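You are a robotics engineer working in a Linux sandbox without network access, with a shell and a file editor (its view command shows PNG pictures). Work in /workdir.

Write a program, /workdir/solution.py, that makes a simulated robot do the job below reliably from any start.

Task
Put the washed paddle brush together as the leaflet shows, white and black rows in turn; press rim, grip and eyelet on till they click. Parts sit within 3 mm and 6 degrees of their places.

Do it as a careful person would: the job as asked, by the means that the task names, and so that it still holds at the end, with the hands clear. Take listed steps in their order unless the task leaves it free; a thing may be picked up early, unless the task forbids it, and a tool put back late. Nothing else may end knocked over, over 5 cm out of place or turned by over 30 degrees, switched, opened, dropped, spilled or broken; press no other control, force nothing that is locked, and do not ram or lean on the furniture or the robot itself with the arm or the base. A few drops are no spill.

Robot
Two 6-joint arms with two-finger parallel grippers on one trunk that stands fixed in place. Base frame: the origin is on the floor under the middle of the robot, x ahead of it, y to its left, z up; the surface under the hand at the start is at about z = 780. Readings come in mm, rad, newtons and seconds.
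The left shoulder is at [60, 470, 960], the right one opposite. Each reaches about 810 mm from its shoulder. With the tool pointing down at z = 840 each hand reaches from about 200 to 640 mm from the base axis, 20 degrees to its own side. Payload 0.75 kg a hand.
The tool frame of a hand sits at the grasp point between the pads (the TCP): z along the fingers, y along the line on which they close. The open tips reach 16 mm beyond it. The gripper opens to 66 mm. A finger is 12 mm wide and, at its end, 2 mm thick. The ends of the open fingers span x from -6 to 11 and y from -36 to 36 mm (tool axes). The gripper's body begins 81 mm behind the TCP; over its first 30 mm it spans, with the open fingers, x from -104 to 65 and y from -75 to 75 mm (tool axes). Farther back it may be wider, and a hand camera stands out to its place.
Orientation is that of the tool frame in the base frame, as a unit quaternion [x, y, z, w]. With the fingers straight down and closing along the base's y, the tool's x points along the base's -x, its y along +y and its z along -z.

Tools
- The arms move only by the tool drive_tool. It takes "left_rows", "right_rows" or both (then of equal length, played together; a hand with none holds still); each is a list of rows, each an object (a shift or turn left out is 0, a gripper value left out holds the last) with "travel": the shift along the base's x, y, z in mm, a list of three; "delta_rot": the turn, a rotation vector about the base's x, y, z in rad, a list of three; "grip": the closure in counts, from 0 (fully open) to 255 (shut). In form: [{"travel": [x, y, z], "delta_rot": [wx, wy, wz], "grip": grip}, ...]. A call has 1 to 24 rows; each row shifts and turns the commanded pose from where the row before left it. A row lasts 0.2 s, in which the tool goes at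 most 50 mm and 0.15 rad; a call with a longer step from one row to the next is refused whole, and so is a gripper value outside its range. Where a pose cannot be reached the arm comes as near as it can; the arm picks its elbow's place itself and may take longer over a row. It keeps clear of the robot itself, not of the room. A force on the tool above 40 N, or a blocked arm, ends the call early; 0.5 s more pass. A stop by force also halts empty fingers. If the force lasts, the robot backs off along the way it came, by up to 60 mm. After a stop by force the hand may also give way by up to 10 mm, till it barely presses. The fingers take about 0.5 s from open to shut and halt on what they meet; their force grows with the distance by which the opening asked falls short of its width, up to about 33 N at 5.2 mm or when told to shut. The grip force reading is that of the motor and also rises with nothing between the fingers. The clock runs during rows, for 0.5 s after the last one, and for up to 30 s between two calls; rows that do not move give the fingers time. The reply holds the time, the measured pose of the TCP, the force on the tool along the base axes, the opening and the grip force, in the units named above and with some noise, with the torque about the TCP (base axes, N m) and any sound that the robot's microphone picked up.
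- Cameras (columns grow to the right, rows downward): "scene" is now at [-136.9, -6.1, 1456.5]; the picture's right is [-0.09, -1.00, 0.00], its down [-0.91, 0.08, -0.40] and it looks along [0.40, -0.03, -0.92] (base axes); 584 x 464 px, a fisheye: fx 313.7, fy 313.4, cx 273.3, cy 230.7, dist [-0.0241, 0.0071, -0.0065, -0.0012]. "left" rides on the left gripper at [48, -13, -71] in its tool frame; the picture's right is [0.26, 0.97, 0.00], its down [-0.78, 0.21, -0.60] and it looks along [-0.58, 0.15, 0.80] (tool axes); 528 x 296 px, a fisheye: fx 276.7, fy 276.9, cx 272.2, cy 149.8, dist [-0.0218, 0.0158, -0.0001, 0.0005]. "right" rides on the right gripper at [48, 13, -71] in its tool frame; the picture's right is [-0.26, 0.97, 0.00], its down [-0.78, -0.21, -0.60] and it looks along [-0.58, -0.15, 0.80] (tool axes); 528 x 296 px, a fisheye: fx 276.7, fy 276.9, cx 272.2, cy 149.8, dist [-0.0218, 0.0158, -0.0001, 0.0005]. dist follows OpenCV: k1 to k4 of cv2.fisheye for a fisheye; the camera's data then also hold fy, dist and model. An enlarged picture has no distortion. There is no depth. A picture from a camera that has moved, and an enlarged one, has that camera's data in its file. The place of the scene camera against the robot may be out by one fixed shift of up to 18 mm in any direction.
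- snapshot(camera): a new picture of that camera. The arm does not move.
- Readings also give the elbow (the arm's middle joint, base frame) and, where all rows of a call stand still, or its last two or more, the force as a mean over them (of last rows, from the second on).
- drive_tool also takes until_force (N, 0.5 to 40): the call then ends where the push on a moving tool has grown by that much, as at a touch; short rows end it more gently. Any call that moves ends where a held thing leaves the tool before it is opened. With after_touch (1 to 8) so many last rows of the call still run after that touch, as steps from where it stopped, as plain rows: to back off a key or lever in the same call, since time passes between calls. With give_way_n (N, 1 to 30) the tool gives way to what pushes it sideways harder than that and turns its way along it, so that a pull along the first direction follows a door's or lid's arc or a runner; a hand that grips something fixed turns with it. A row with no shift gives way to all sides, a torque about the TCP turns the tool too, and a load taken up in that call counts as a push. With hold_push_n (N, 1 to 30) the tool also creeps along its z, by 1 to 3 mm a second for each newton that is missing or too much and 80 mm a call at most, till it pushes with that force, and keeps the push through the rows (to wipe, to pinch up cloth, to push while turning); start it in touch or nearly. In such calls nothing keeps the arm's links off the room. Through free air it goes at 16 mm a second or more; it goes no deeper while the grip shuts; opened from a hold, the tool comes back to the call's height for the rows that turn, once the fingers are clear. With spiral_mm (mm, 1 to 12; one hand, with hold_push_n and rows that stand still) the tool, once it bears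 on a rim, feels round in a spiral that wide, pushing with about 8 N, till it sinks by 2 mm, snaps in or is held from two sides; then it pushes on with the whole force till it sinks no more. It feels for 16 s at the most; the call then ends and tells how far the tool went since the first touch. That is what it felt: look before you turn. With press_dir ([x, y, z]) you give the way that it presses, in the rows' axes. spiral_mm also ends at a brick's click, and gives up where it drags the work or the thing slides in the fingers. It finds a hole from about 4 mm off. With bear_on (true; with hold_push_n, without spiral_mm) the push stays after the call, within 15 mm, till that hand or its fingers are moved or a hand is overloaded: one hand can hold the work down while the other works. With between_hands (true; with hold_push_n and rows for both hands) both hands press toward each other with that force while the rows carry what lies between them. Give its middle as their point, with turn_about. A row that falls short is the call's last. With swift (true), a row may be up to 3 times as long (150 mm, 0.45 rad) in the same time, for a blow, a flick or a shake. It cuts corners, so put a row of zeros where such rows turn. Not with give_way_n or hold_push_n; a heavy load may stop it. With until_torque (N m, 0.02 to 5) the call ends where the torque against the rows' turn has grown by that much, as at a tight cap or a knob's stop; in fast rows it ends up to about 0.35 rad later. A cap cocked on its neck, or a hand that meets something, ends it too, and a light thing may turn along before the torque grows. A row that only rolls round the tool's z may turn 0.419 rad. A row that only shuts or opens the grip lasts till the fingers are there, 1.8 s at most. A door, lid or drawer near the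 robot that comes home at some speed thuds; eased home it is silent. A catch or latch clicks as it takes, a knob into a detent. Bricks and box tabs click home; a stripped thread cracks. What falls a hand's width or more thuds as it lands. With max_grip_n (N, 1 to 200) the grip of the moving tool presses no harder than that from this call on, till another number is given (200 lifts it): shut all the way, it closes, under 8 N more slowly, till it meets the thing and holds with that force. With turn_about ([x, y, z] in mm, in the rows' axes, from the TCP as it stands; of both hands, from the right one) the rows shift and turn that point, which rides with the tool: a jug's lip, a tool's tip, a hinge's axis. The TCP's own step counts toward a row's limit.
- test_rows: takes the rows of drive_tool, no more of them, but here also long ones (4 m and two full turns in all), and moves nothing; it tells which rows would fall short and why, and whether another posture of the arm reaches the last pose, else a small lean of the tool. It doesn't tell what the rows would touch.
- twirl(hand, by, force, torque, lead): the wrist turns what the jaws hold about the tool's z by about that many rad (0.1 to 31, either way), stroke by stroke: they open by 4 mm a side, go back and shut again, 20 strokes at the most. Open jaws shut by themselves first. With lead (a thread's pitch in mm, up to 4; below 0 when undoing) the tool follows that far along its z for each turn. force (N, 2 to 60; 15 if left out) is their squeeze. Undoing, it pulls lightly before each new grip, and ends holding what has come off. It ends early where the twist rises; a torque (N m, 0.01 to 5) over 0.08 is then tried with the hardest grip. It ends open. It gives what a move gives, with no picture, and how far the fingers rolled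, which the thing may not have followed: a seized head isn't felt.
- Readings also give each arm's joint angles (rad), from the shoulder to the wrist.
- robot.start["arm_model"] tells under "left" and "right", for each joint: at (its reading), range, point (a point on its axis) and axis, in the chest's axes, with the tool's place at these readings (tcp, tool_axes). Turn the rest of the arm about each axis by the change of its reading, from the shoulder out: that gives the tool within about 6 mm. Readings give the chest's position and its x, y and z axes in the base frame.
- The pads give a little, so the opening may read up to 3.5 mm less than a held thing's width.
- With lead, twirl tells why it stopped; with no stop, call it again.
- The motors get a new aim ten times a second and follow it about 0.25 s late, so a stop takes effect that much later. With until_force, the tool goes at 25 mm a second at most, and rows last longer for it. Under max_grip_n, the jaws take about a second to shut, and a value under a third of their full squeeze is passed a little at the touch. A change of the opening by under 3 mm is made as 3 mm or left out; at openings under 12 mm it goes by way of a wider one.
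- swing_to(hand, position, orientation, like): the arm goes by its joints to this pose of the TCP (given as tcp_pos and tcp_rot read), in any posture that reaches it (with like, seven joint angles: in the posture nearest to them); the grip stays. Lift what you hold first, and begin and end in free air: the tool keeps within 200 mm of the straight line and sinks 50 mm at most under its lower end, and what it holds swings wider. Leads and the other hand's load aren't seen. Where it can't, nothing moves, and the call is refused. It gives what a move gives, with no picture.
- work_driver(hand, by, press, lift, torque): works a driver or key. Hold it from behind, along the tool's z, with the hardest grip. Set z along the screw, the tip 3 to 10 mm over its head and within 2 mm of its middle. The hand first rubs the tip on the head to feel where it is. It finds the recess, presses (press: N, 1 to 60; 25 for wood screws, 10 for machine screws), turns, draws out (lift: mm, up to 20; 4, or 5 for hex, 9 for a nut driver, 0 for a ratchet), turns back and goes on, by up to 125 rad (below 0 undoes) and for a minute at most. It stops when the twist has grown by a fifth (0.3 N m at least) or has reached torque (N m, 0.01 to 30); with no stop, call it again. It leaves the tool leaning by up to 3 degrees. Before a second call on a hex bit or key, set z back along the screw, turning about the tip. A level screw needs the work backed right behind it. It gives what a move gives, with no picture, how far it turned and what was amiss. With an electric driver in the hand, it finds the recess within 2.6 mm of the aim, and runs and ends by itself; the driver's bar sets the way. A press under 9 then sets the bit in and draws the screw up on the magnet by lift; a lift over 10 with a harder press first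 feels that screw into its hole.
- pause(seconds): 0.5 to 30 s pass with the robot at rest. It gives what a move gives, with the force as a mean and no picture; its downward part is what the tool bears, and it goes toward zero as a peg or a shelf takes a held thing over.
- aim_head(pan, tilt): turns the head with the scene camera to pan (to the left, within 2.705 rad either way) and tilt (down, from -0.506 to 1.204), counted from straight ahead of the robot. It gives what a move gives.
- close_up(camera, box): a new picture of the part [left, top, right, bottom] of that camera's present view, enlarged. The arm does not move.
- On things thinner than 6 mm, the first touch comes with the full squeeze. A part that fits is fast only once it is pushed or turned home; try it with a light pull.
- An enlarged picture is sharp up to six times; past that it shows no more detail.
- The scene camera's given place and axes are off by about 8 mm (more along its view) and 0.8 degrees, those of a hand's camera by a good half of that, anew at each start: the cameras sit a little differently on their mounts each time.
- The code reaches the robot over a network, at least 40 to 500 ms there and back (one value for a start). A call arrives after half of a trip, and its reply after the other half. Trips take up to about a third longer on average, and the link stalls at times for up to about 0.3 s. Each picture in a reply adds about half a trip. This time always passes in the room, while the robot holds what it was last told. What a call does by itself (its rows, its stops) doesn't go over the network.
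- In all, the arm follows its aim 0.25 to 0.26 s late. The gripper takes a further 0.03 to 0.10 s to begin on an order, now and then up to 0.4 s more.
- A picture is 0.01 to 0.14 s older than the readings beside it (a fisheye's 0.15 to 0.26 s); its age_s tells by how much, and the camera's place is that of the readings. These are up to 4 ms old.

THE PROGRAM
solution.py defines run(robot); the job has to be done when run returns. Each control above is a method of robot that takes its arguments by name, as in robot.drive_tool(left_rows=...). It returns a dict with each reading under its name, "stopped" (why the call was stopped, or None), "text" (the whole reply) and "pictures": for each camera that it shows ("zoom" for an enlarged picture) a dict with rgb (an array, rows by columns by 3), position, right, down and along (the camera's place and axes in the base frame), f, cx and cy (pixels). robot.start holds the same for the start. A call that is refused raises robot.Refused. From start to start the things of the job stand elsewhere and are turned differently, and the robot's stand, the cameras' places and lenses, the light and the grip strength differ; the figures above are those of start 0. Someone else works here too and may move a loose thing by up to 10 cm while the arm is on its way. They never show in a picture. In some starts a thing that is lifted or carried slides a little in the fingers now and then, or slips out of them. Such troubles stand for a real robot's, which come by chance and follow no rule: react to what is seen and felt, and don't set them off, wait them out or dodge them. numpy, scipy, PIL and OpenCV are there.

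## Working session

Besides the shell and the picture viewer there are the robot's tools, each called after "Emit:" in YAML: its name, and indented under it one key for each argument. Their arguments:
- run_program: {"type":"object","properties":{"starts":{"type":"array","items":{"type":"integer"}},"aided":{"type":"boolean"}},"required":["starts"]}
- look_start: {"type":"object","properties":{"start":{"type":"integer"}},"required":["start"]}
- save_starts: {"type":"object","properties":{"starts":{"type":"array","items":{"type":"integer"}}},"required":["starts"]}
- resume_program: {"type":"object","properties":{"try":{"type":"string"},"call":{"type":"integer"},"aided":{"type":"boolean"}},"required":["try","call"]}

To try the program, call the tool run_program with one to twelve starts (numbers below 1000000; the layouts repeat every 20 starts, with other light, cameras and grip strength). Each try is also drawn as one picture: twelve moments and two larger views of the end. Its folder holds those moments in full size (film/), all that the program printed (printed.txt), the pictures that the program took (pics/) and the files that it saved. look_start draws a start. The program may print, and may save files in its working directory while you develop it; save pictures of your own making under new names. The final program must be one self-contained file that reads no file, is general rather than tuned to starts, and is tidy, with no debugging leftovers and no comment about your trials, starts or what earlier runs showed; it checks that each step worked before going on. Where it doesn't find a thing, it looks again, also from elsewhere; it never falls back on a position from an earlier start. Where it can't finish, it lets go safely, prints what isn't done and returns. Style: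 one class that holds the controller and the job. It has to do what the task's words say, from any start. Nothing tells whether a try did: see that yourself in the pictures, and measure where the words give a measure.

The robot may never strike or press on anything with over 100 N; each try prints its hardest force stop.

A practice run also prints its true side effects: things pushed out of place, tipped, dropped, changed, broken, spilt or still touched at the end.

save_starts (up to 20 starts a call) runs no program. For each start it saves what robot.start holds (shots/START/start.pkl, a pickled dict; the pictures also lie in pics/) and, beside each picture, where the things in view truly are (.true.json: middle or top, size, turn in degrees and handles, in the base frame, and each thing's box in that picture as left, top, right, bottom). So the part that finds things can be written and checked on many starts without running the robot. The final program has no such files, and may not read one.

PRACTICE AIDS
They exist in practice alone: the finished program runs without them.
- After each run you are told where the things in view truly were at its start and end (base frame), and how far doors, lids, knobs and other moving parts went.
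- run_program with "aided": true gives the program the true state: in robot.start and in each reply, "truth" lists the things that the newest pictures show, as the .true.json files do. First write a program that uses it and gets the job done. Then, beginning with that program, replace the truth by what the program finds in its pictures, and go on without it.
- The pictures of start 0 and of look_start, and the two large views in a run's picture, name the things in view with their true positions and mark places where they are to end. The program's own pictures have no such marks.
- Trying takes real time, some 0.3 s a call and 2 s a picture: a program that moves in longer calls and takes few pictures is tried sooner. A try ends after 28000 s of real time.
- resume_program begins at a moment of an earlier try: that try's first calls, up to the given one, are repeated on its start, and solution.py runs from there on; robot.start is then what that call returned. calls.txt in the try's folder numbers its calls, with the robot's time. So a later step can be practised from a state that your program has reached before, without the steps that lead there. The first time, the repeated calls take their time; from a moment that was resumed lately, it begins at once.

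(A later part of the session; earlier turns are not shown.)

```bash
cd /workdir; ls; wc -l src/*.py dev/*.py; cat build.sh; cat src/a_geom.py src/b_shapes.py
```

```text
__pycache__
build.sh
dev
list.py
pics
runs
shots
solution.py
src
start0
v
   146 src/a_geom.py
   140 src/b_shapes.py
   278 src/c_see.py
   166 src/d_arm.py
   105 src/e_parts.py
   422 src/f_ctl.py
   352 src/g_job.py
    14 dev/an1.py
     8 dev/an10.py
    22 dev/an11.py
    32 dev/an2.py
    23 dev/an3.py
    15 dev/an4.py
    10 dev/an5.py
     8 dev/an6.py
    28 dev/an7.py
     9 dev/an8.py
    16 dev/an9.py
    69 dev/base.py
    26 dev/ctl0.py
    82 dev/debug.py
    10 dev/ed.py
   108 dev/exp1.py
    24 dev/exp2.py
    20 dev/exp3.py
    64 dev/exp4.py
    11 dev/exp5.py
    23 dev/exp6.py
   165 dev/f_ctl_old.py
    28 dev/kin.py
    87 dev/lib.py
    19 dev/m_all.py
    42 dev/m_all2.py
    28 dev/m_body.py
    20 dev/m_cush.py
    44 dev/m_fin.py
    21 dev/m_rest.py
    27 dev/m_rest2.py
     8 dev/m_rim.py
    14 dev/m_scale.py
    11 dev/mont.py
    12 dev/mv.py
    10 dev/pm.py
    17 dev/show.py
    13 dev/t1.py
    15 dev/t2.py
    19 dev/t3.py
    23 dev/t4.py
   100 dev/vis0.py
  2954 total
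#!/bin/bash
cd /workdir; cat src/[a-y]_*.py "$@" > solution.py; python3 -m py_compile solution.py
from itertools import product
from types import SimpleNamespace

import cv2
import numpy as np
from scipy.optimize import least_squares
from scipy.spatial.transform import Rotation

inv = np.linalg.inv
norm = np.linalg.norm
RANDOM = np.random.default_rng(0)
TABLE = 780.0
TIP = np.array([3.9, 0.0, 16.0])  # the middle of the fingers' ends in the tool's frame


# ---------------------------------------------------------------- frames

def frame(x=0.0, y=0.0, z=0.0, yaw=0.0, pitch=0.0, roll=0.0):
    """A 4 x 4 pose from a place in mm and angles in degrees."""
    pose = np.eye(4)
    pose[:3, :3] = Rotation.from_euler("ZYX", [yaw, pitch, roll], degrees=True).as_matrix()
    pose[:3, 3] = x, y, z
    return pose


def compose(place, axes):
    pose = np.eye(4)
    pose[:3, :3], pose[:3, 3] = axes, place
    return pose


def apply(pose, points):
    return np.asarray(points, float) @ pose[:3, :3].T + pose[:3, 3]


def turn(vector):
    return Rotation.from_rotvec(vector).as_matrix()


def rotvec(axes):
    return Rotation.from_matrix(axes[:3, :3]).as_rotvec()


def nudge(pose, step):
    """The pose shifted and turned in its own axes."""
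    return pose @ compose(step[:3], turn(step[3:]))


def offset(pose, other):
    """The step that nudges pose onto other."""
    between = inv(pose) @ other
    return np.r_[between[:3, 3], rotvec(between)]


def raised(pose, height):
    return frame(z=height) @ pose


def levelled(pose, height=TABLE):
    return frame(pose[0, 3], pose[1, 3], height, yaw_of(pose))


def yaw_of(pose):
    return np.degrees(np.arctan2(pose[1, 0], pose[0, 0]))


def tilt_of(pose):
    return np.degrees(np.arccos(np.clip(pose[2, 2], -1, 1)))


def wrap(angle, period=360.0):
    return (angle + period / 2) % period - period / 2


def unit(vectors):
    return vectors / np.maximum(norm(vectors, axis=-1, keepdims=True), 1e-9)


# ---------------------------------------------------------------- edges and solids
# An edge sample is a row of point and tangent. A solid is six planes, negative inside.

def line(start, end, step=2.5):
    start, end = np.array(start, float), np.array(end, float)
    count = max(2, round(norm(end - start) / step))
    along = (np.arange(count)[:, None] + 0.5) / count
    return np.hstack([start + along * (end - start), np.tile(unit(end - start), (count, 1))])


def arc(x, y, z, radius, start=0, end=360, count=24):
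    angle = np.radians(start + (end - start) * (np.arange(count) + 0.5) / count)
    cos, sin = np.cos(angle), np.sin(angle)
    return np.stack([x + radius * cos, y + radius * sin, z + 0 * cos, -sin, cos, 0 * cos], 1)


def outline(x, z, a, b, radius=0.0, counts=(20, 12, 2)):
    """A rounded rectangle of half sizes a and b about (x, 0, z), counter-clockwise."""
    parts = []
    for k, (sx, sy) in enumerate([(1, 1), (-1, 1), (-1, -1), (1, -1)]):
        if k % 2:
            ends = (x + sx * a, sy * (b - radius), z), (x + sx * a, -sy * (b - radius), z)
        else:
            ends = (x + sx * (a - radius), sy * b, z), (x - sx * (a - radius), sy * b, z)
        parts.append(line(*ends, norm(np.subtract(*ends)) / counts[k % 2]))
        if radius:
            parts.append(arc(x + sx * (a - radius), sy * (b - radius), z, radius, 90 * k, 90 * k + 90, counts[2]))
    return np.vstack(parts)


def tagged(edges, hollow=False, brink=False, border=False):
    """Adds two marks: the edge is the top of a wall, and the part's colour ends at it."""
    return np.c_[edges * np.repeat([1, -1 if hollow else 1], 3), np.tile([brink, border], (len(edges), 1))]


def box(x0, x1, y0, y1, z0, z1):
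    return np.array([[-1, 0, 0, x0], [1, 0, 0, -x1], [0, -1, 0, y0],
                     [0, 1, 0, -y1], [0, 0, -1, z0], [0, 0, 1, -z1]], float)


def walls(x, a, b, inner_a, inner_b, z0, z1, corner=0.0):
    """Four solids round a rectangular hollow."""
    return [box(x - a + corner, x + a - corner, inner_b, b, z0, z1),
            box(x - a + corner, x + a - corner, -b, -inner_b, z0, z1),
            box(x + inner_a, x + a, -b + corner, b - corner, z0, z1),
            box(x - a, x - inner_a, -b + corner, b - corner, z0, z1)]


def grid(xs, ys, z):
    return np.array([(x, y, z) for x in xs for y in ys], float)


def moved(pose, solids, grow=0.0):
    planes = np.asarray(solids) @ inv(pose)
    planes[..., 3] -= grow
    return planes


def hidden(points, eye, solids):
    """Which points have a solid between them and the eye."""
    if not len(solids):
        return np.zeros(len(points), bool)
    near = solids[..., :3] @ points.T + solids[..., 3:]
    far = (solids[..., :3] @ eye + solids[..., 3])[..., None]
    cut = near / np.where(near == far, 1e-9, near - far)
    enter = np.where((near > 0) & (far <= 0), cut, 0).max(1)
    leave = np.where((near <= 0) & (far > 0), cut, 1).min(1)
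    return ((enter < leave) & ~((near > 0) & (far > 0)).any(1)).any(0)


# ---------------------------------------------------------------- the parts (mm)

GROOVE_X, HOLE_X = -107.1, -160.0
SLOTS, RACK_SLOTS = 13.0 * np.arange(-3, 4), 27.0 * np.arange(-3, 4)


def finger_shape(gap):
    """Both fingers in the tool's frame, from their tips up."""
    edges, solids = [], []
    for side in (1, -1):
        def corner(front, outer, up):
            return (8.9 + 0.178 * up if front else -1 - 0.37 * up,
                    side * (gap / 2 + (1.56 + 0.449 * up if outer else 0.098 * up - 0.14)), 16 - up)

        edges += [line(corner(*kind, 1), corner(*kind, 30), 1.6) for kind in ((1, 1), (1, 0), (0, 0))]
        edges += [line(corner(1, 0, 0), corner(1, 1, 0), 0.6), line(corner(1, 0, 0), corner(0, 0, 0), 1)]
        planes = np.array([[1, 0, 0.178, -11.75], [-1, 0, 0.37, -6.92], [0, side, 0.449, -gap / 2 - 8.74],
                           [0, -side, -0.098, gap / 2 + 1.43], [0, 0, 1, -16], [0, 0, -1, -70]])
        solids.append(planes / norm(planes[:, :3], axis=1, keepdims=True))
    return SimpleNamespace(edges=tagged(np.vstack(edges)), solids=np.array(solids), colour=None)


def make_shape(edges, solids, size, colour=None, inside=(), around=(), rests=(), period=180):
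    """A part with its foot on z = 0, which looks the same after a turn by period.

    size: from x, to x, half width, height. rests: the other ways in which it can lie on a table.
    """
    corners = np.array([(x, y, z) for x in size[:2] for y in (-size[2], size[2]) for z in (0, size[3])], float)
    return SimpleNamespace(
        edges=np.vstack(edges), solids=np.array(solids), corners=corners, height=size[3], colour=colour,
        rests=[np.eye(4), *rests], period=period,
        inside=np.vstack([points[:, :3] for points in inside]) if colour else None,
        around=np.vstack([points[:, :3] for points in around]) if colour else None)


def body_shape():
    """The origin lies under the middle of the tray, and the handle points along -x."""
    def beside_neck(edges):
        return edges[(edges[:, 0] > -50) | (np.abs(edges[:, 1]) > 19)]

    def handle(z, grow=0.0):
        xs, widths = (-160, -148, -135, -100, -68), np.array([13.35, 13.75, 14.1, 12.75, 11.0]) + grow
        parts = [arc(-159.8, 0, z, widths[0], 90, 270, 16)]
        for k in range(4):
            parts += [line((xs[k + 1], widths[k + 1], z), (xs[k], widths[k], z), 3.5),
                      line((xs[k], -widths[k], z), (xs[k + 1], -widths[k + 1], z), 3.5)]
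        return np.vstack(parts)

    edges = [tagged(beside_neck(outline(0, 6.9, 52, 28.95, 9.4, (30, 14, 3))), brink=True, border=True),
             tagged(beside_neck(outline(0, 0.5, 52, 29, 9.4, (8, 4, 1)))),
             tagged(outline(0, 6.9, 48.5, 26, 6, (24, 14, 2)), hollow=True, brink=True),
             tagged(outline(GROOVE_X, 11, 33.2, 7.85, 4.8, (24, 5, 3)), hollow=True, brink=True),
             tagged(arc(HOLE_X, 0, 11, 6.2, count=30), hollow=True, border=True),
             tagged(handle(9.8), brink=True, border=True), tagged(handle(1.6)[::2])]
    solids = (walls(0, 51.7, 28.7, 48.5, 26, 0, 6.8, 3) + walls(GROOVE_X, 46, 11.3, 33.2, 7.85, 0, 10.4)
              + [box(-49, 49, -26, 26, 0, 4), box(-170, -53, -9, 9, 0, 9), box(-163, -90, -12.5, 12.5, 1, 7)])
    return make_shape(edges, solids, (-173, 52, 29, 11), "purple",
                      [outline(0, 7, 50.3, 27.3, 8), handle(11, -2.5)],
                      [beside_neck(outline(0, 7, 54.5, 31.5, 11)), handle(10, 2.5)], period=360)


def cushion_shape():
    edges = [tagged(outline(0, 9.9, 48, 25.5, 5.5, (30, 14, 2)), brink=True, border=True),
             tagged(outline(0, 0.2, 47.7, 25.3, 5.5, (14, 8, 1)), border=True)]
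    solids = [box(-45.7, 45.7, 23.1, 25.2, 0, 9.8), box(-45.7, 45.7, -25.2, -23.1, 0, 9.8),
              box(-47.6, 47.6, -22, 22, 0, 3.5), box(-47.6, -42.2, -23, 23, 0, 9.8)]
    for x in SLOTS:
        edges.append(tagged(outline(x, 9.9, 3.15, 23.1, 0, (3, 10, 0)), hollow=True, brink=True))
        solids.append(box(x + 3.2, min(x + 9.8, 47.6), -23, 23, 0, 9.8))
    return make_shape(edges, solids, (-48, 48, 25.5, 10), "red",
                      [outline(0, 10, 46, 24, 3), grid(SLOTS[1:] - 6.5, (-15, 0, 15), 10)],
                      [outline(0, z, 50.5, 28, 5) for z in (0, 10)])


def rim_shape():
    edges = [tagged(outline(0, 9.4, 51.75, 28.8, 9.4, (30, 14, 3)), brink=True, border=True),
             tagged(outline(0, 0, 51.8, 28.9, 9.4, (12, 6, 2))),
             tagged(outline(0, 10, 44.25, 19.35, 4.1, (30, 14, 2)), hollow=True, border=True)]
    solids = walls(0, 51.3, 28.4, 48.5, 26, 0, 9.1, 3) + walls(0, 50, 27, 44.7, 19.6, 8, 9.7, 3)
    return make_shape(edges, solids, (-52, 52, 29, 10), "purple",
                      [outline(0, 10, 50, 27, 8), outline(0, 10, 46.5, 21.5, 5)],
                      [outline(0, 10, 54.5, 31.5, 11), outline(0, 10, 42, 17, 3)])


def grip_shape():
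    edges = [tagged(outline(0, 10.9, 32.9, 7.4, 4.9, (30, 5, 4)), brink=True, border=True),
             tagged(outline(0, 0.3, 32.8, 7.1, 4.9, (20, 4, 3)), border=True)]
    solids = [box(-30, 30, -7.1, 7.1, 0.5, 10.6), box(-32.5, 32.5, -4, 4, 0.5, 10.6)]
    return make_shape(edges, solids, (-33, 33, 7.5, 12), "dark",
                      [outline(0, z, 31.5, 6, 3, (14, 3, 1)) for z in (2, 10)],
                      [outline(0, z, 35.5, 10, 6, (20, 5, 2)) for z in (0, 11)])


def eyelet_shape():
    circles = [(15.5, 7.95), (14.6, 8.75), (10, 8.75), (1.2, 5.98), (15.5, 4.53), (14.9, 3.9)]
    edges = [tagged(arc(0, 0, z, radius), brink=z == 14.6) for z, radius in circles]
    solids = ([box(4, 8.4, -2.2, 2.2, 10, 14.6) @ frame(yaw=yaw) for yaw in range(0, 360, 30)]
              + [box(-5.4, 5.4, -2.2, 2.2, 0, 10) @ frame(yaw=yaw) for yaw in range(0, 180, 45)])
    return make_shape(edges, solids, (-8.75, 8.75, 8.75, 15.5), period=0,
                      rests=[frame(-7, 0, 5.4, pitch=73), frame(0, 0, 15.5, pitch=180)])


def rack_shape():
    edges = [tagged(outline(0, 15.8, 94.9, 27.9, 2, (40, 14, 1)), brink=True, border=True),
             tagged(outline(0, 8.3, 94.9, 27.9, 2, (20, 6, 1)), border=True)]
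    edges += [tagged(outline(x, 16, 3.5, 23.45, 0, (3, 10, 0)), hollow=True, border=True) for x in RACK_SLOTS]
    return make_shape(edges, [box(-94.4, 94.4, -27.6, 27.6, 0, 15)], (-103, 103, 38, 34), "teal",
                      [outline(0, 16, 93, 26, 0, (40, 10, 0)),
                       grid(np.r_[RACK_SLOTS - 6, RACK_SLOTS + 6], (-20, -7, 7, 20), 16)],
                      [outline(0, z, 98, 31, 0, (40, 10, 0)) for z in (10, 16)]
                      + [grid(RACK_SLOTS, range(-21, 22, 3), 16.5)])


def row_shape(white):
    """A strip along x with nine ball-tipped pins or eight tufts."""
    edges = [tagged(outline(0, 6, 22.3, 2.5, 0, (30, 8, 0)), brink=True),
             tagged(outline(0, 0, 22.3, 2.5, 0, (20, 6, 0)))]
    solids = [box(-22.3, 22.3, -2.5, 2.5, 0, 6)]
    if white:
        edges += [tagged(arc(x, 0, 22, 1.1, count=8)) for x in range(-16, 17, 4)]
    solids.append(box(-17, 17, -1, 1, 6, 20.8))
    return make_shape(edges, solids, (-22.3, 22.3, 2.5, 23 if white else 21), rests=[frame(0, 10, 2.5, roll=90)])


def squashed(shape, scale):
    """The shape made narrower, as rubber is between the fingers."""
    return SimpleNamespace(**{**vars(shape), "edges": shape.edges * [1, scale, 1, 1, 1, 1, 1, 1],
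                              "solids": shape.solids / [1, scale, 1, 1]})


def joined(brush, shape, seat, outlined):
    """The brush's shape with one more part in its seat. Only a part that fits snugly lends its edges."""
    edges = [brush.edges]
    if outlined:
        edges.append(np.c_[apply(seat, shape.edges[:, :3]), shape.edges[:, 3:6] @ seat[:3, :3].T,
                           shape.edges[:, 6], np.zeros(len(shape.edges))])
    edges, solids = np.vstack(edges), np.vstack([brush.solids, moved(seat, shape.solids)])
    return SimpleNamespace(**{**vars(brush), "edges": edges, "solids": solids, "colour": "purple or red"})
```

```bash
cd /workdir; cat src/c_see.py src/d_arm.py
```

```text
# ---------------------------------------------------------------- pictures

def camera_pose(picture):
    axes = np.stack([picture["right"], picture["down"], picture["along"]], 1)
    return compose(picture["position"], Rotation.from_matrix(axes).as_matrix())


def fisheye_pixels(lens, points):
    """Where points given in the camera's axes fall in its plain picture."""
    radius = np.maximum(norm(points[:, :2], axis=1), 1e-9)
    angle = np.arctan2(radius, points[:, 2])
    bent = angle * np.polyval([*lens["dist"][::-1], 1], angle ** 2)
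    return [lens["cx"], lens["cy"]] + points[:, :2] * (bent / radius)[:, None] * [lens["f"], lens["fy"]]


def in_picture(lens, points, border):
    where = fisheye_pixels(lens, points)
    return ((where > border) & (where < np.array(lens["rgb"].shape[1::-1]) - border)).all(1)


def make_view(picture):
    """An enlarged picture, evenly exposed and smoothed, with its camera's data."""
    rgb = picture["rgb"].astype(np.float32)
    rgb *= 200 / max(np.percentile(rgb.max(2), 90), 20)
    return SimpleNamespace(
        rgb=picture["rgb"], f=picture["f"], centre=np.array([picture["cx"], picture["cy"]]),
        pose=camera_pose(picture), smooth=cv2.GaussianBlur(rgb, (0, 0), 0.8) + 25, size=np.array(rgb.shape[1::-1]))


def colour_score(smooth, colour):
    """From -1 to 1: how well the pixels match one of the parts' colours."""
    if " or " in colour:
        return np.maximum(*(colour_score(smooth, one) for one in colour.split(" or ")))
    log = np.log(smooth)
    red, green, blue = np.moveaxis(log, -1, 0)
    if colour == "purple":
        score = np.minimum(blue - green - 0.14, 2 * (red - green - 0.02)) / 0.06
    elif colour == "red":
        score = (red - green - 0.33) / 0.12
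    elif colour == "teal":
        score = (green - red - 0.2) / 0.08
    elif colour == "dark":
        score = np.minimum((4.6 - log.max(-1)) / 0.2, (0.2 - np.ptp(log, axis=-1)) / 0.06)
    return np.clip(score, -1, 1)


def pixels(view, points):
    """Where points given in the camera's axes fall in the picture."""
    return view.centre + view.f * points[..., :2] / np.maximum(points[..., 2:], 1)


def sample(image, where, border=cv2.BORDER_REPLICATE):
    return cv2.remap(image, where.astype(np.float32), None, cv2.INTER_LINEAR, borderMode=border)


def best_step(score, spread):
    """Cross-entropy search for the step with the highest score."""
    best, root = np.zeros((1, len(spread))), np.diag(spread)
    for count in (1200, 600, 400, 400, 400, 400, 400, 400):
        centres = best[RANDOM.integers(len(best), size=count)]
        steps = np.vstack([best, centres + RANDOM.standard_normal((count, len(spread))) @ root.T])
        best = steps[np.argsort(-score(steps))[:30]]
        root = np.linalg.cholesky(0.5 * np.cov(best.T) + 0.05 * root @ root.T)
    return best[0]


def fit_colour(view, shape, pose, spread, screens):
    """A rough pose in the camera's axes: the part's colour inside its outline, and not around it."""
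    score = colour_score(view.smooth[::2, ::2], shape.colour)
    rows, columns = np.mgrid[:score.shape[0]:3, :score.shape[1]:3]
    rays = np.c_[(2 * np.c_[columns.ravel(), rows.ravel()] - view.centre) / view.f, np.ones(rows.size)]
    covered = hidden(rays * pose[2, 3] * 1.2, np.zeros(3), screens).reshape(rows.shape)
    score[cv2.resize(covered.astype(np.uint8), score.shape[::-1]) > 0] = 0
    score = cv2.GaussianBlur(score, (0, 0), view.f / pose[2, 3] * 0.4)
    prior = pose
    for scale in (1.0, 0.3):
        around = shape.around[~hidden(shape.around, inv(pose)[:3, 3], moved(np.eye(4), shape.solids, 1.0))]
        points = np.vstack([shape.inside, around])
        weights = np.r_[np.full(len(shape.inside), 1 / len(shape.inside)), np.full(len(around), -1 / len(around))]
        base = offset(prior, pose)

        def value(steps):
            local = points @ turn(steps[:, 3:]).transpose(0, 2, 1) + steps[:, None, :3]
            seen = sample(score, pixels(view, apply(pose, local)) / 2, cv2.BORDER_CONSTANT)
            return seen @ weights - 0.006 * (((steps + base) / spread) ** 2).sum(1)

        step = best_step(value, spread * scale)
        pose = nudge(pose, step)
    return pose


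def edge_profiles(view, shape, pose, screens, reach, stride):
    """For the edge samples in sight: edge strength across them, and their shift for a step of the pose."""
    points, tangents = shape.edges[:, :3], shape.edges[:, 3:6]
    seen = apply(pose, points)
    where = pixels(view, seen)
    keep = ((where > 4) & (where < view.size - 5)).all(1) & ~hidden(seen, np.zeros(3), screens)
    eye = inv(pose)[:3, 3]
    keep &= ~hidden(points, eye, moved(np.eye(4), shape.solids, -0.1))
    index = np.flatnonzero(keep)
    if len(index) < 8:
        return None
    points, seen, where = points[keep], seen[keep], where[keep]
    along = unit(pixels(view, seen + 0.1 * tangents[keep] @ pose[:3, :3].T) - where)
    across = along[:, ::-1] * [1, -1]
    shifts = np.arange(-reach - 2, reach + 3) * stride
    spots = where[:, None] + across[:, None] * shifts[:, None]
    levels = sum(sample(view.smooth, spots + k * along[:, None]) for k in (-3, -1.5, 0, 1.5, 3)) / 5
    change = levels[:, 4:] - levels[:, :-4] if stride <= 0.5 else levels[:, 3:-1] - levels[:, 1:-3]
    strength = norm(change / levels.mean(1, keepdims=True), axis=2)
    slope = view.f / seen[:, 2:] * np.c_[across, -(across * seen[:, :2]).sum(1) / seen[:, 2]] @ pose[:3, :3]
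    outward = np.cross(tangents[keep], [0, 0, 1])
    brink, border = shape.edges[keep, 6:].T
    trust = 1 - 0.7 * brink * (((eye - points) * outward).sum(1) > 0)
    fading = np.zeros_like(strength)
    if shape.colour:
        colour = colour_score(levels, shape.colour)
        sign = border * np.sign((slope * outward).sum(1))
        fading = np.maximum((colour[:, :-4] - colour[:, 4:]) * sign[:, None], 0) / 2
    return SimpleNamespace(index=index, strength=strength, fading=fading, trust=trust, where=where,
                           jacobian=np.c_[slope, np.cross(points, slope)])


def nearest_edges(profile, stride, width):
    """For each sample the shift in pixels to the likeliest edge, and that edge's weight."""
    strength = profile.strength
    left, middle, right = strength[:, :-2], strength[:, 1:-1], strength[:, 2:]
    shifts = (np.arange(middle.shape[1]) - middle.shape[1] // 2) * stride
    weight = middle ** 2 / (middle ** 2 + 0.06 ** 2) * ((middle >= left) & (middle >= right))
    pick = np.argmax(weight * middle ** 0.3 * np.exp(-0.5 * (shifts / width) ** 2), 1)
    a, b, c, weight = (values[np.arange(len(pick)), pick] for values in (left, middle, right, weight))
    return shifts[pick] + np.clip(0.5 * (a - c) / np.minimum(a - 2 * b + c, -1e-6), -0.5, 0.5) * stride, weight


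def fit_edges(view, shape, pose, prior, spread, screens, doubt):
    """Lays the shape's edges on the picture's, from a pose that is right to within doubt (mm)."""
    per_mm = view.f / norm(pose[:3, 3])
    extent = np.abs(shape.edges[:, :3]).max()
    while doubt * per_mm > 2.0:
        stride = max(1.0, doubt * per_mm / 6)
        reach = int(3 * doubt * per_mm / stride) + 2
        profile = edge_profiles(view, shape, pose, screens, reach, stride)
        if profile is None:
            break
        table = profile.strength / (profile.strength + 0.12) + 1.5 * profile.fading
        table = cv2.GaussianBlur(table, (0, 1), doubt * per_mm / stride / 7) - table.mean(1, keepdims=True)
        base, rows = offset(prior, pose), np.arange(len(table))

        def value(steps):
            column = np.rint(steps @ profile.jacobian.T / stride + reach).astype(int).clip(0, 2 * reach)
            return table[rows, column].mean(1) - 0.002 * (((steps + base) / spread) ** 2).sum(1)

        step = best_step(value, np.minimum(spread, doubt * np.r_[1, 1, 1.5, np.full(3, 1.5 / extent)]))
        pose = nudge(pose, step)
        doubt /= 2.5
    match = count = 0
    for width in (3.0, 2.5, 2.0, 1.5, 1.2, 1.0):
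        profile = edge_profiles(view, shape, pose, screens, 14, 0.5)
        if profile is None:
            break
        shift, weight = nearest_edges(profile, 0.5, width)
        base, step = offset(prior, pose), np.zeros(6)
        for _ in range(4):
            rest = shift - profile.jacobian @ step
            weighted = profile.jacobian.T * (0.4 * weight * profile.trust / (1 + (rest / (0.6 * width)) ** 2) ** 2)
            step = np.linalg.solve(weighted @ profile.jacobian + np.diag(spread ** -2.0),
                                   weighted @ shift - base / spread ** 2)
        pose = nudge(pose, step)
        match, count = np.average(weight * np.exp(-0.5 * (rest / 1.2) ** 2), weights=profile.trust), len(rest)
    return SimpleNamespace(pose=pose, match=match, share=count / len(shape.edges))


def locate(view, shape, prior, spread, screens):
    """The best fit of a shape near a prior pose, both in the camera's axes."""
    doubt = spread[:2].max()
    fits = []
    for attempt in range(4):
        if doubt < 2.5 or not shape.colour:
            start, rest = prior, doubt * (1 + attempt / 2)
        else:
            start, rest = fit_colour(view, shape, prior, spread, screens), 1.2 + 0.4 * attempt
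        fits.append(fit_edges(view, shape, start, prior, spread, screens, rest))
        fits.sort(key=lambda fit: -fit.match)
        if attempt and fits[1].match > fits[0].match - 0.03:
            break
    return fits[0]


def top_view(view, image, centre, reach, step, screens=()):
    """The picture laid onto a level square, its rows along x and its columns along y, and which part it covers."""
    steps = np.arange(-reach, reach + step / 2, step)
    points = apply(inv(view.pose), np.stack(np.broadcast_arrays(steps[:, None], steps, 0.0), 2) + centre)
    where, coarse = pixels(view, points), points[::3, ::3]
    covered = hidden(coarse.reshape(-1, 3), np.zeros(3), screens).reshape(coarse.shape[:2])
    seen = ((where > 1) & (where < view.size - 2)).all(2) & (cv2.resize(covered.astype("f4"), where.shape[:2]) == 0)
    blur = 0.4 * step * view.f / norm(centre - view.pose[:3, 3])
    return sample(cv2.GaussianBlur(image, (0, 0), blur), where), seen


def edge_field(image, step):
    """The strength of edges from 0 to 1, times the cosine and the sine of twice their direction."""
    dx, dy = np.gradient(np.log(image), step, axis=(0, 1))
    energy = (dx * dx + dy * dy).sum(2, keepdims=True)
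    return np.stack([(dx * dx - dy * dy).sum(2), (2 * dx * dy).sum(2)], 2) / (energy + 0.06 ** 2)


def stencil(shape, pose, sight, half, step):
    """How a shape at the origin shows in a top view's edge field and colour score, when seen along sight."""
    def flat(points):
        return (points - points[:, 2:] * sight / sight[2])[:, :2] / step

    def stamp(points, values, channel):
        rows, columns = (np.rint(flat(apply(pose, points))).astype(int) + half).clip(0, 2 * half).T
        np.add.at(image, (rows, columns, channel), values / len(points))

    image = np.zeros((2 * half + 1, 2 * half + 1, 3), np.float32)
    eye = apply(inv(pose), -sight)
    edges = shape.edges[~hidden(shape.edges[:, :3], eye, moved(np.eye(4), shape.solids, -0.1))]
    tx, ty = unit(flat(edges[:, 3:6] @ pose[:3, :3].T)).T
    stamp(edges[:, :3], ty * ty - tx * tx, 0)
    stamp(edges[:, :3], -2 * tx * ty, 1)
    if shape.colour:
        stamp(shape.inside, 0.5, 2)
        stamp(shape.around[~hidden(shape.around, eye, moved(np.eye(4), shape.solids, 1.0))], -0.5, 2)
    return image


def candidates(view, shape, centre, reach, screens=()):
    """Scores and poses in the base frame at which a shape may lie on the level of a point, within reach of it."""
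    middle = shape.corners.mean(0)
    radius = norm(shape.corners - middle, axis=1).max()
    step = np.clip(radius / 28, 0.7, 2.5)
    half, lift = int((radius + 12) / step), np.array([0, 0, 6.0])
    image, seen = top_view(view, view.smooth, centre + lift, (half + round(reach / step)) * step, step, screens)
    colour = colour_score(image, shape.colour) + 1 if shape.colour else np.zeros(seen.shape)
    field = cv2.GaussianBlur((np.dstack([edge_field(image, step), colour]) * seen[..., None]).astype("f4"), (0, 0), 0.8)
    poses = []
    for rest in shape.rests:
        period = 360 if abs(rest[2, 2]) < 0.9 else shape.period
        yaws = np.arange(0, period, np.degrees(3 * step / radius)) if period else [0]
        poses += [frame(yaw=yaw) @ frame(*-apply(rest, middle)[:2]) @ rest for yaw in yaws]
    scores = np.array([cv2.matchTemplate(field, stencil(shape, frame(*-lift) @ pose, centre - view.pose[:3, 3], half, step),
                                         cv2.TM_CCORR) for pose in poses])
    best, found = scores.max(0), []
    for _ in range(4):
        row, column = np.unravel_index(best.argmax(), best.shape)
        shift = (np.array([row, column]) - len(best) // 2) * step
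        found.append((best[row, column], frame(*centre + np.r_[shift, 0]) @ poses[scores[:, row, column].argmax()]))
        cv2.circle(best, (int(column), int(row)), int(10 / step), -1, -1)
    return found


def like(shape, pose, other):
    """Of the poses that look like this one, the nearest to another."""
    if not shape.period and abs(pose[2, 2]) < 0.9:
        return pose
    options = [pose @ frame(yaw=yaw) for yaw in range(0, 360, shape.period or 5)]
    return max(options, key=lambda option: np.sum(option[:3, :3] * other[:3, :3]))


AREA, AREA_SIZE = np.array([140.0, -600.0]), (700, 1050)


def mosaic(views):
    """Joins enlarged pictures from one place into one that looks straight down on the whole area."""
    pose, scale = compose(views[0].pose[:3, 3], [[0, 1, 0], [1, 0, 0], [0, 0, -1]]), 1.5
    points = np.stack(np.broadcast_arrays(AREA[0] + np.arange(0, AREA_SIZE[0], 1 / scale)[:, None],
                                          AREA[1] + np.arange(0, AREA_SIZE[1], 1 / scale), TABLE), 2)
    total, weights = 0, 1e-6
    for view in views:
        where = pixels(view, apply(inv(view.pose), points))
        weight = np.minimum(where, view.size - 1 - where).min(2, keepdims=True).clip(0, 40) ** 2
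        total, weights = total + weight * sample(view.rgb.astype("f4"), where), weights + weight
    cy, cx = (pose[:2, 3] - AREA) * scale
    return make_view({"rgb": total / weights, "f": scale * (pose[2, 3] - TABLE), "cx": cx, "cy": cy,
                      "position": pose[:3, 3], "right": pose[:3, 0], "down": pose[:3, 1], "along": pose[:3, 2]})


# ---------------------------------------------------------------- arm geometry

JOINTS = [0, 1, 3, 4, 5, 6]
STIFFNESS = np.array([270, 270, 270, 55, 55, 55]) * 1e3

# The joints stick and slip, so each is brought to rest from one side after a short run-up (rad).
APPROACH = np.array([1, 1, 1, -1, -1, 1])
RUN_UP = np.array([6, 8, 9, 15, 18, 14]) * 1e-3
SCATTER = np.array([1.5, 2.5, 3.0, 2.2, 2.5, 3.0]) * 1e-3


def make_arm(start, name):
    """An arm's links, its camera, and what is learnt about it while it works."""
    model, chest = start["arm_model"][name], start["chest position"]
    points = np.array(model["point"])[JOINTS] + chest
    upper, mirror = points[2] - points[1], -np.sign(model["axis"][0][2])
    mount = inv(read_pose(start, name)) @ camera_pose(start["pictures"][name])
    return SimpleNamespace(
        name=name, shoulder=points[1], limits=np.array(model["range"])[JOINTS],
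        signs=np.array([mirror, 1, 1, mirror, 1, mirror]),
        upper=norm(upper), crank=np.arccos(upper[2] / norm(upper)) - model["at"][1],
        fore=norm(points[4] - points[2]), hand=norm(np.add(model["tcp"], chest) - points[4]),
        lens=start["pictures"][name], given_mount=mount, mount=mount,
        aim=None, lead=np.zeros(6), bias=np.zeros(6), parked=False,
        held=None, index=None, in_hand=None, width=None, held_match=None, origin=None)


def read_pose(reply, name):
    return compose(reply[name + "_tcp_pos"], Rotation.from_quat(reply[name + "_tcp_rot"]).as_matrix())


def spin(axis, angle):
    cos, sin, i, j = np.cos(angle), np.sin(angle), (axis + 1) % 3, (axis + 2) % 3
    axes = np.eye(3)
    axes[i, i], axes[i, j], axes[j, i], axes[j, j] = cos, -sin, sin, cos
    return axes


def chain(arm, q):
    """The tool's pose, and a point on each joint's axis with that axis."""
    plane = spin(2, -q[0])
    fore = plane @ spin(1, q[1] + q[2] - np.pi / 2)
    bent = fore @ spin(0, -q[3]) @ spin(1, q[4])
    elbow = arm.shoulder + arm.upper * (plane @ spin(1, q[1] + arm.crank))[:, 2]
    wrist = elbow + arm.fore * fore[:, 0]
    pose = compose(wrist + arm.hand * bent[:, 0], bent @ spin(0, -q[5]) @ spin(1, np.pi / 2))
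    return (pose, np.array([arm.shoulder, arm.shoulder, elbow, wrist, wrist, wrist]),
            np.array([[0, 0, -1], plane[:, 1], plane[:, 1], -fore[:, 0], bent[:, 1], -bent[:, 0]]))


def forward(arm, q):
    return chain(arm, q)[0]


def jacobian(arm, q, point):
    """How a point that rides with the tool shifts and turns with each joint."""
    _, origins, axes = chain(arm, q)
    return np.hstack([np.cross(axes, point - origins), axes]).T


def postures(arm, poses):
    """For any array of poses the elbow-up joint angles, the arm's stretch, and whether it is clear of its limits."""
    tool_x, tool_y, tool_z, place = np.moveaxis(poses[..., :3, :], (-1, -2), (0, 1))
    x, y, z = (place[k] - arm.hand * tool_z[k] - arm.shoulder[k] for k in range(3))
    stretch = np.sqrt(x * x + y * y + z * z)
    span = stretch.clip(170, arm.upper + arm.fore - 5)
    lean, swivel = np.arctan2(np.hypot(x, y), z), np.arctan2(y, x)
    upper = lean - np.arccos((span ** 2 + arm.upper ** 2 - arm.fore ** 2) / (2 * span * arm.upper))
    fore = lean + np.arccos((span ** 2 + arm.fore ** 2 - arm.upper ** 2) / (2 * span * arm.fore))
    cos, sin = np.cos(swivel), np.sin(swivel)

    def along(axis):
        return np.sin(fore) * (cos * axis[0] + sin * axis[1]) + np.cos(fore) * axis[2]

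    below = np.cos(fore) * (cos * tool_z[0] + sin * tool_z[1]) - np.sin(fore) * tool_z[2]
    q = np.stack([-swivel, upper - arm.crank, fore - upper + arm.crank,
                  np.arctan2(sin * tool_z[0] - cos * tool_z[1], below), np.arccos(along(tool_z).clip(-1, 1)),
                  np.arctan2(-along(tool_y), -along(tool_x))], -1)
    free = ((q > arm.limits[:, 0] + 0.03) & (q < arm.limits[:, 1] - 0.03)).all(-1)
    return q, stretch, free & (span == stretch) & (q[..., 4] > 0.2) & (np.abs(q[..., 3]) < 1.5)


def inverse(arm, pose):
    q, _, free = postures(arm, pose)
    return q if free else None


def strain(arm, poses):
    """The cost of working at poses: it grows towards the arm's limits, and is infinite close to them."""
    q, stretch, free = postures(arm, poses)
    margin = np.minimum(q - arm.limits[:, 0], arm.limits[:, 1] - q).min(-1)
    cost = (np.maximum(stretch - 500, 0) / 55) ** 3 * 0.6 + 8 * np.maximum(0.35 - margin, 0)
    return np.where(free & (stretch < 592) & (margin > 0.12), cost, np.inf)


def pose_error(pose, goal):
    """Shift and turn from pose to goal, in the base's axes."""
    return np.r_[goal[:3, 3] - pose[:3, 3], rotvec(goal[:3, :3] @ pose[:3, :3].T)]


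def command(arm, q, heading):
    """What to ask of the joints so that they get to q against their friction, or stay there for heading 0."""
    origins = chain(arm, q)[1]
    load = np.hypot(*(origins[3] - origins[0])[:2]) / 400
    sag = np.array([0, -1.5 - 14.5 * load, -6.5, 0, -1, 0])
    friction = np.array([3.5, 4.5 + 9.2 * load, 7, 4, 5, 3.5])
    return q + (sag + heading * friction) * 1e-3


def straight_path(arm, start, end, stride):
    """Joint angles that take the tool along a straight line, the wrist rolling the way that it can."""
    first, last = forward(arm, start), forward(arm, end)
    roll = start[5] - end[5]
    swing = rotvec(last[:3, :3] @ spin(2, -roll) @ first[:3, :3].T)
    shift = last[:3, 3] - first[:3, 3]
    count = int(np.ceil(max(norm(shift) / stride, norm(swing + roll * first[:3, 2]) / 0.135, 1e-6)))
    steps = np.r_[0.5, np.ones(count - 1), 0.5] if count > 1 else np.ones(1)
    shares = np.cumsum(steps) / steps.sum()
    path = [inverse(arm, compose(first[:3, 3] + share * shift,
                                 turn(share * swing) @ first[:3, :3] @ spin(2, share * roll))) for share in shares]
    return start + shares[:, None] * (end - start) if any(q is None for q in path) else np.array(path)


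def joint_step(slopes, error):
    """The step of those joints that are likeliest to make an error small, given in units of its tolerance."""
    options = []
    for pattern in range(1, 64):
        used = (pattern >> np.arange(6)) & 1
        part = slopes * used
        step = np.linalg.solve(part.T @ part + 200 * np.eye(6), part.T @ error)
        options.append((norm(error - part @ step) ** 2 + 0.5 * norm(part * SCATTER) ** 2, step, used > 0))
    return min(options, key=lambda option: option[0])[1:]


def tool_at(arm, q, place, bias):
    """The tool's pose from the readings of the joints and of its place, which is the finer one."""
    pose = forward(arm, q + bias)
    pose[:3, 3] += place - forward(arm, q)[:3, 3]
    return pose


def fit_arm(arm, mount, sightings, guess):
    """The joints' bias and the camera's mount by which sightings of one level thing agree, and that thing's pose.

    A sighting holds the readings of the joints and of the tool's place, and the thing's pose in the camera's axes.
    """
    spread = np.array([0.006, 0.008, 0.008, 0.06, 0.05, 0.06, 0.3, 0.3, 0.8, 0.01, 0.01, 0.01,
                       100, 100, 6, 0.004, 0.004, 1])

    def unpack(values):
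        bias, camera, thing = np.split(values * spread, 3)
        return bias, nudge(frame(*TIP), camera) @ frame(*-TIP) @ mount, nudge(guess, thing)

    def misfits(values):
        bias, camera, thing = unpack(values)
        return np.array([offset(thing, tool_at(arm, q, place, bias) @ camera @ pose) for q, place, pose in sightings]
                        ) / [0.5, 0.5, 0.6, 0.006, 0.006, 0.003]

    values, weights = np.zeros(18), 1
    for width in (12, 6, 4, 4):
        values = least_squares(lambda x: np.r_[(misfits(x) * weights).ravel(), x], values, ftol=1e-3).x
        errors = norm(misfits(values), axis=1, keepdims=True)
        weights = 1 / (1 + (errors / max(width, np.median(errors))) ** 2)
    return *unpack(values), errors
```

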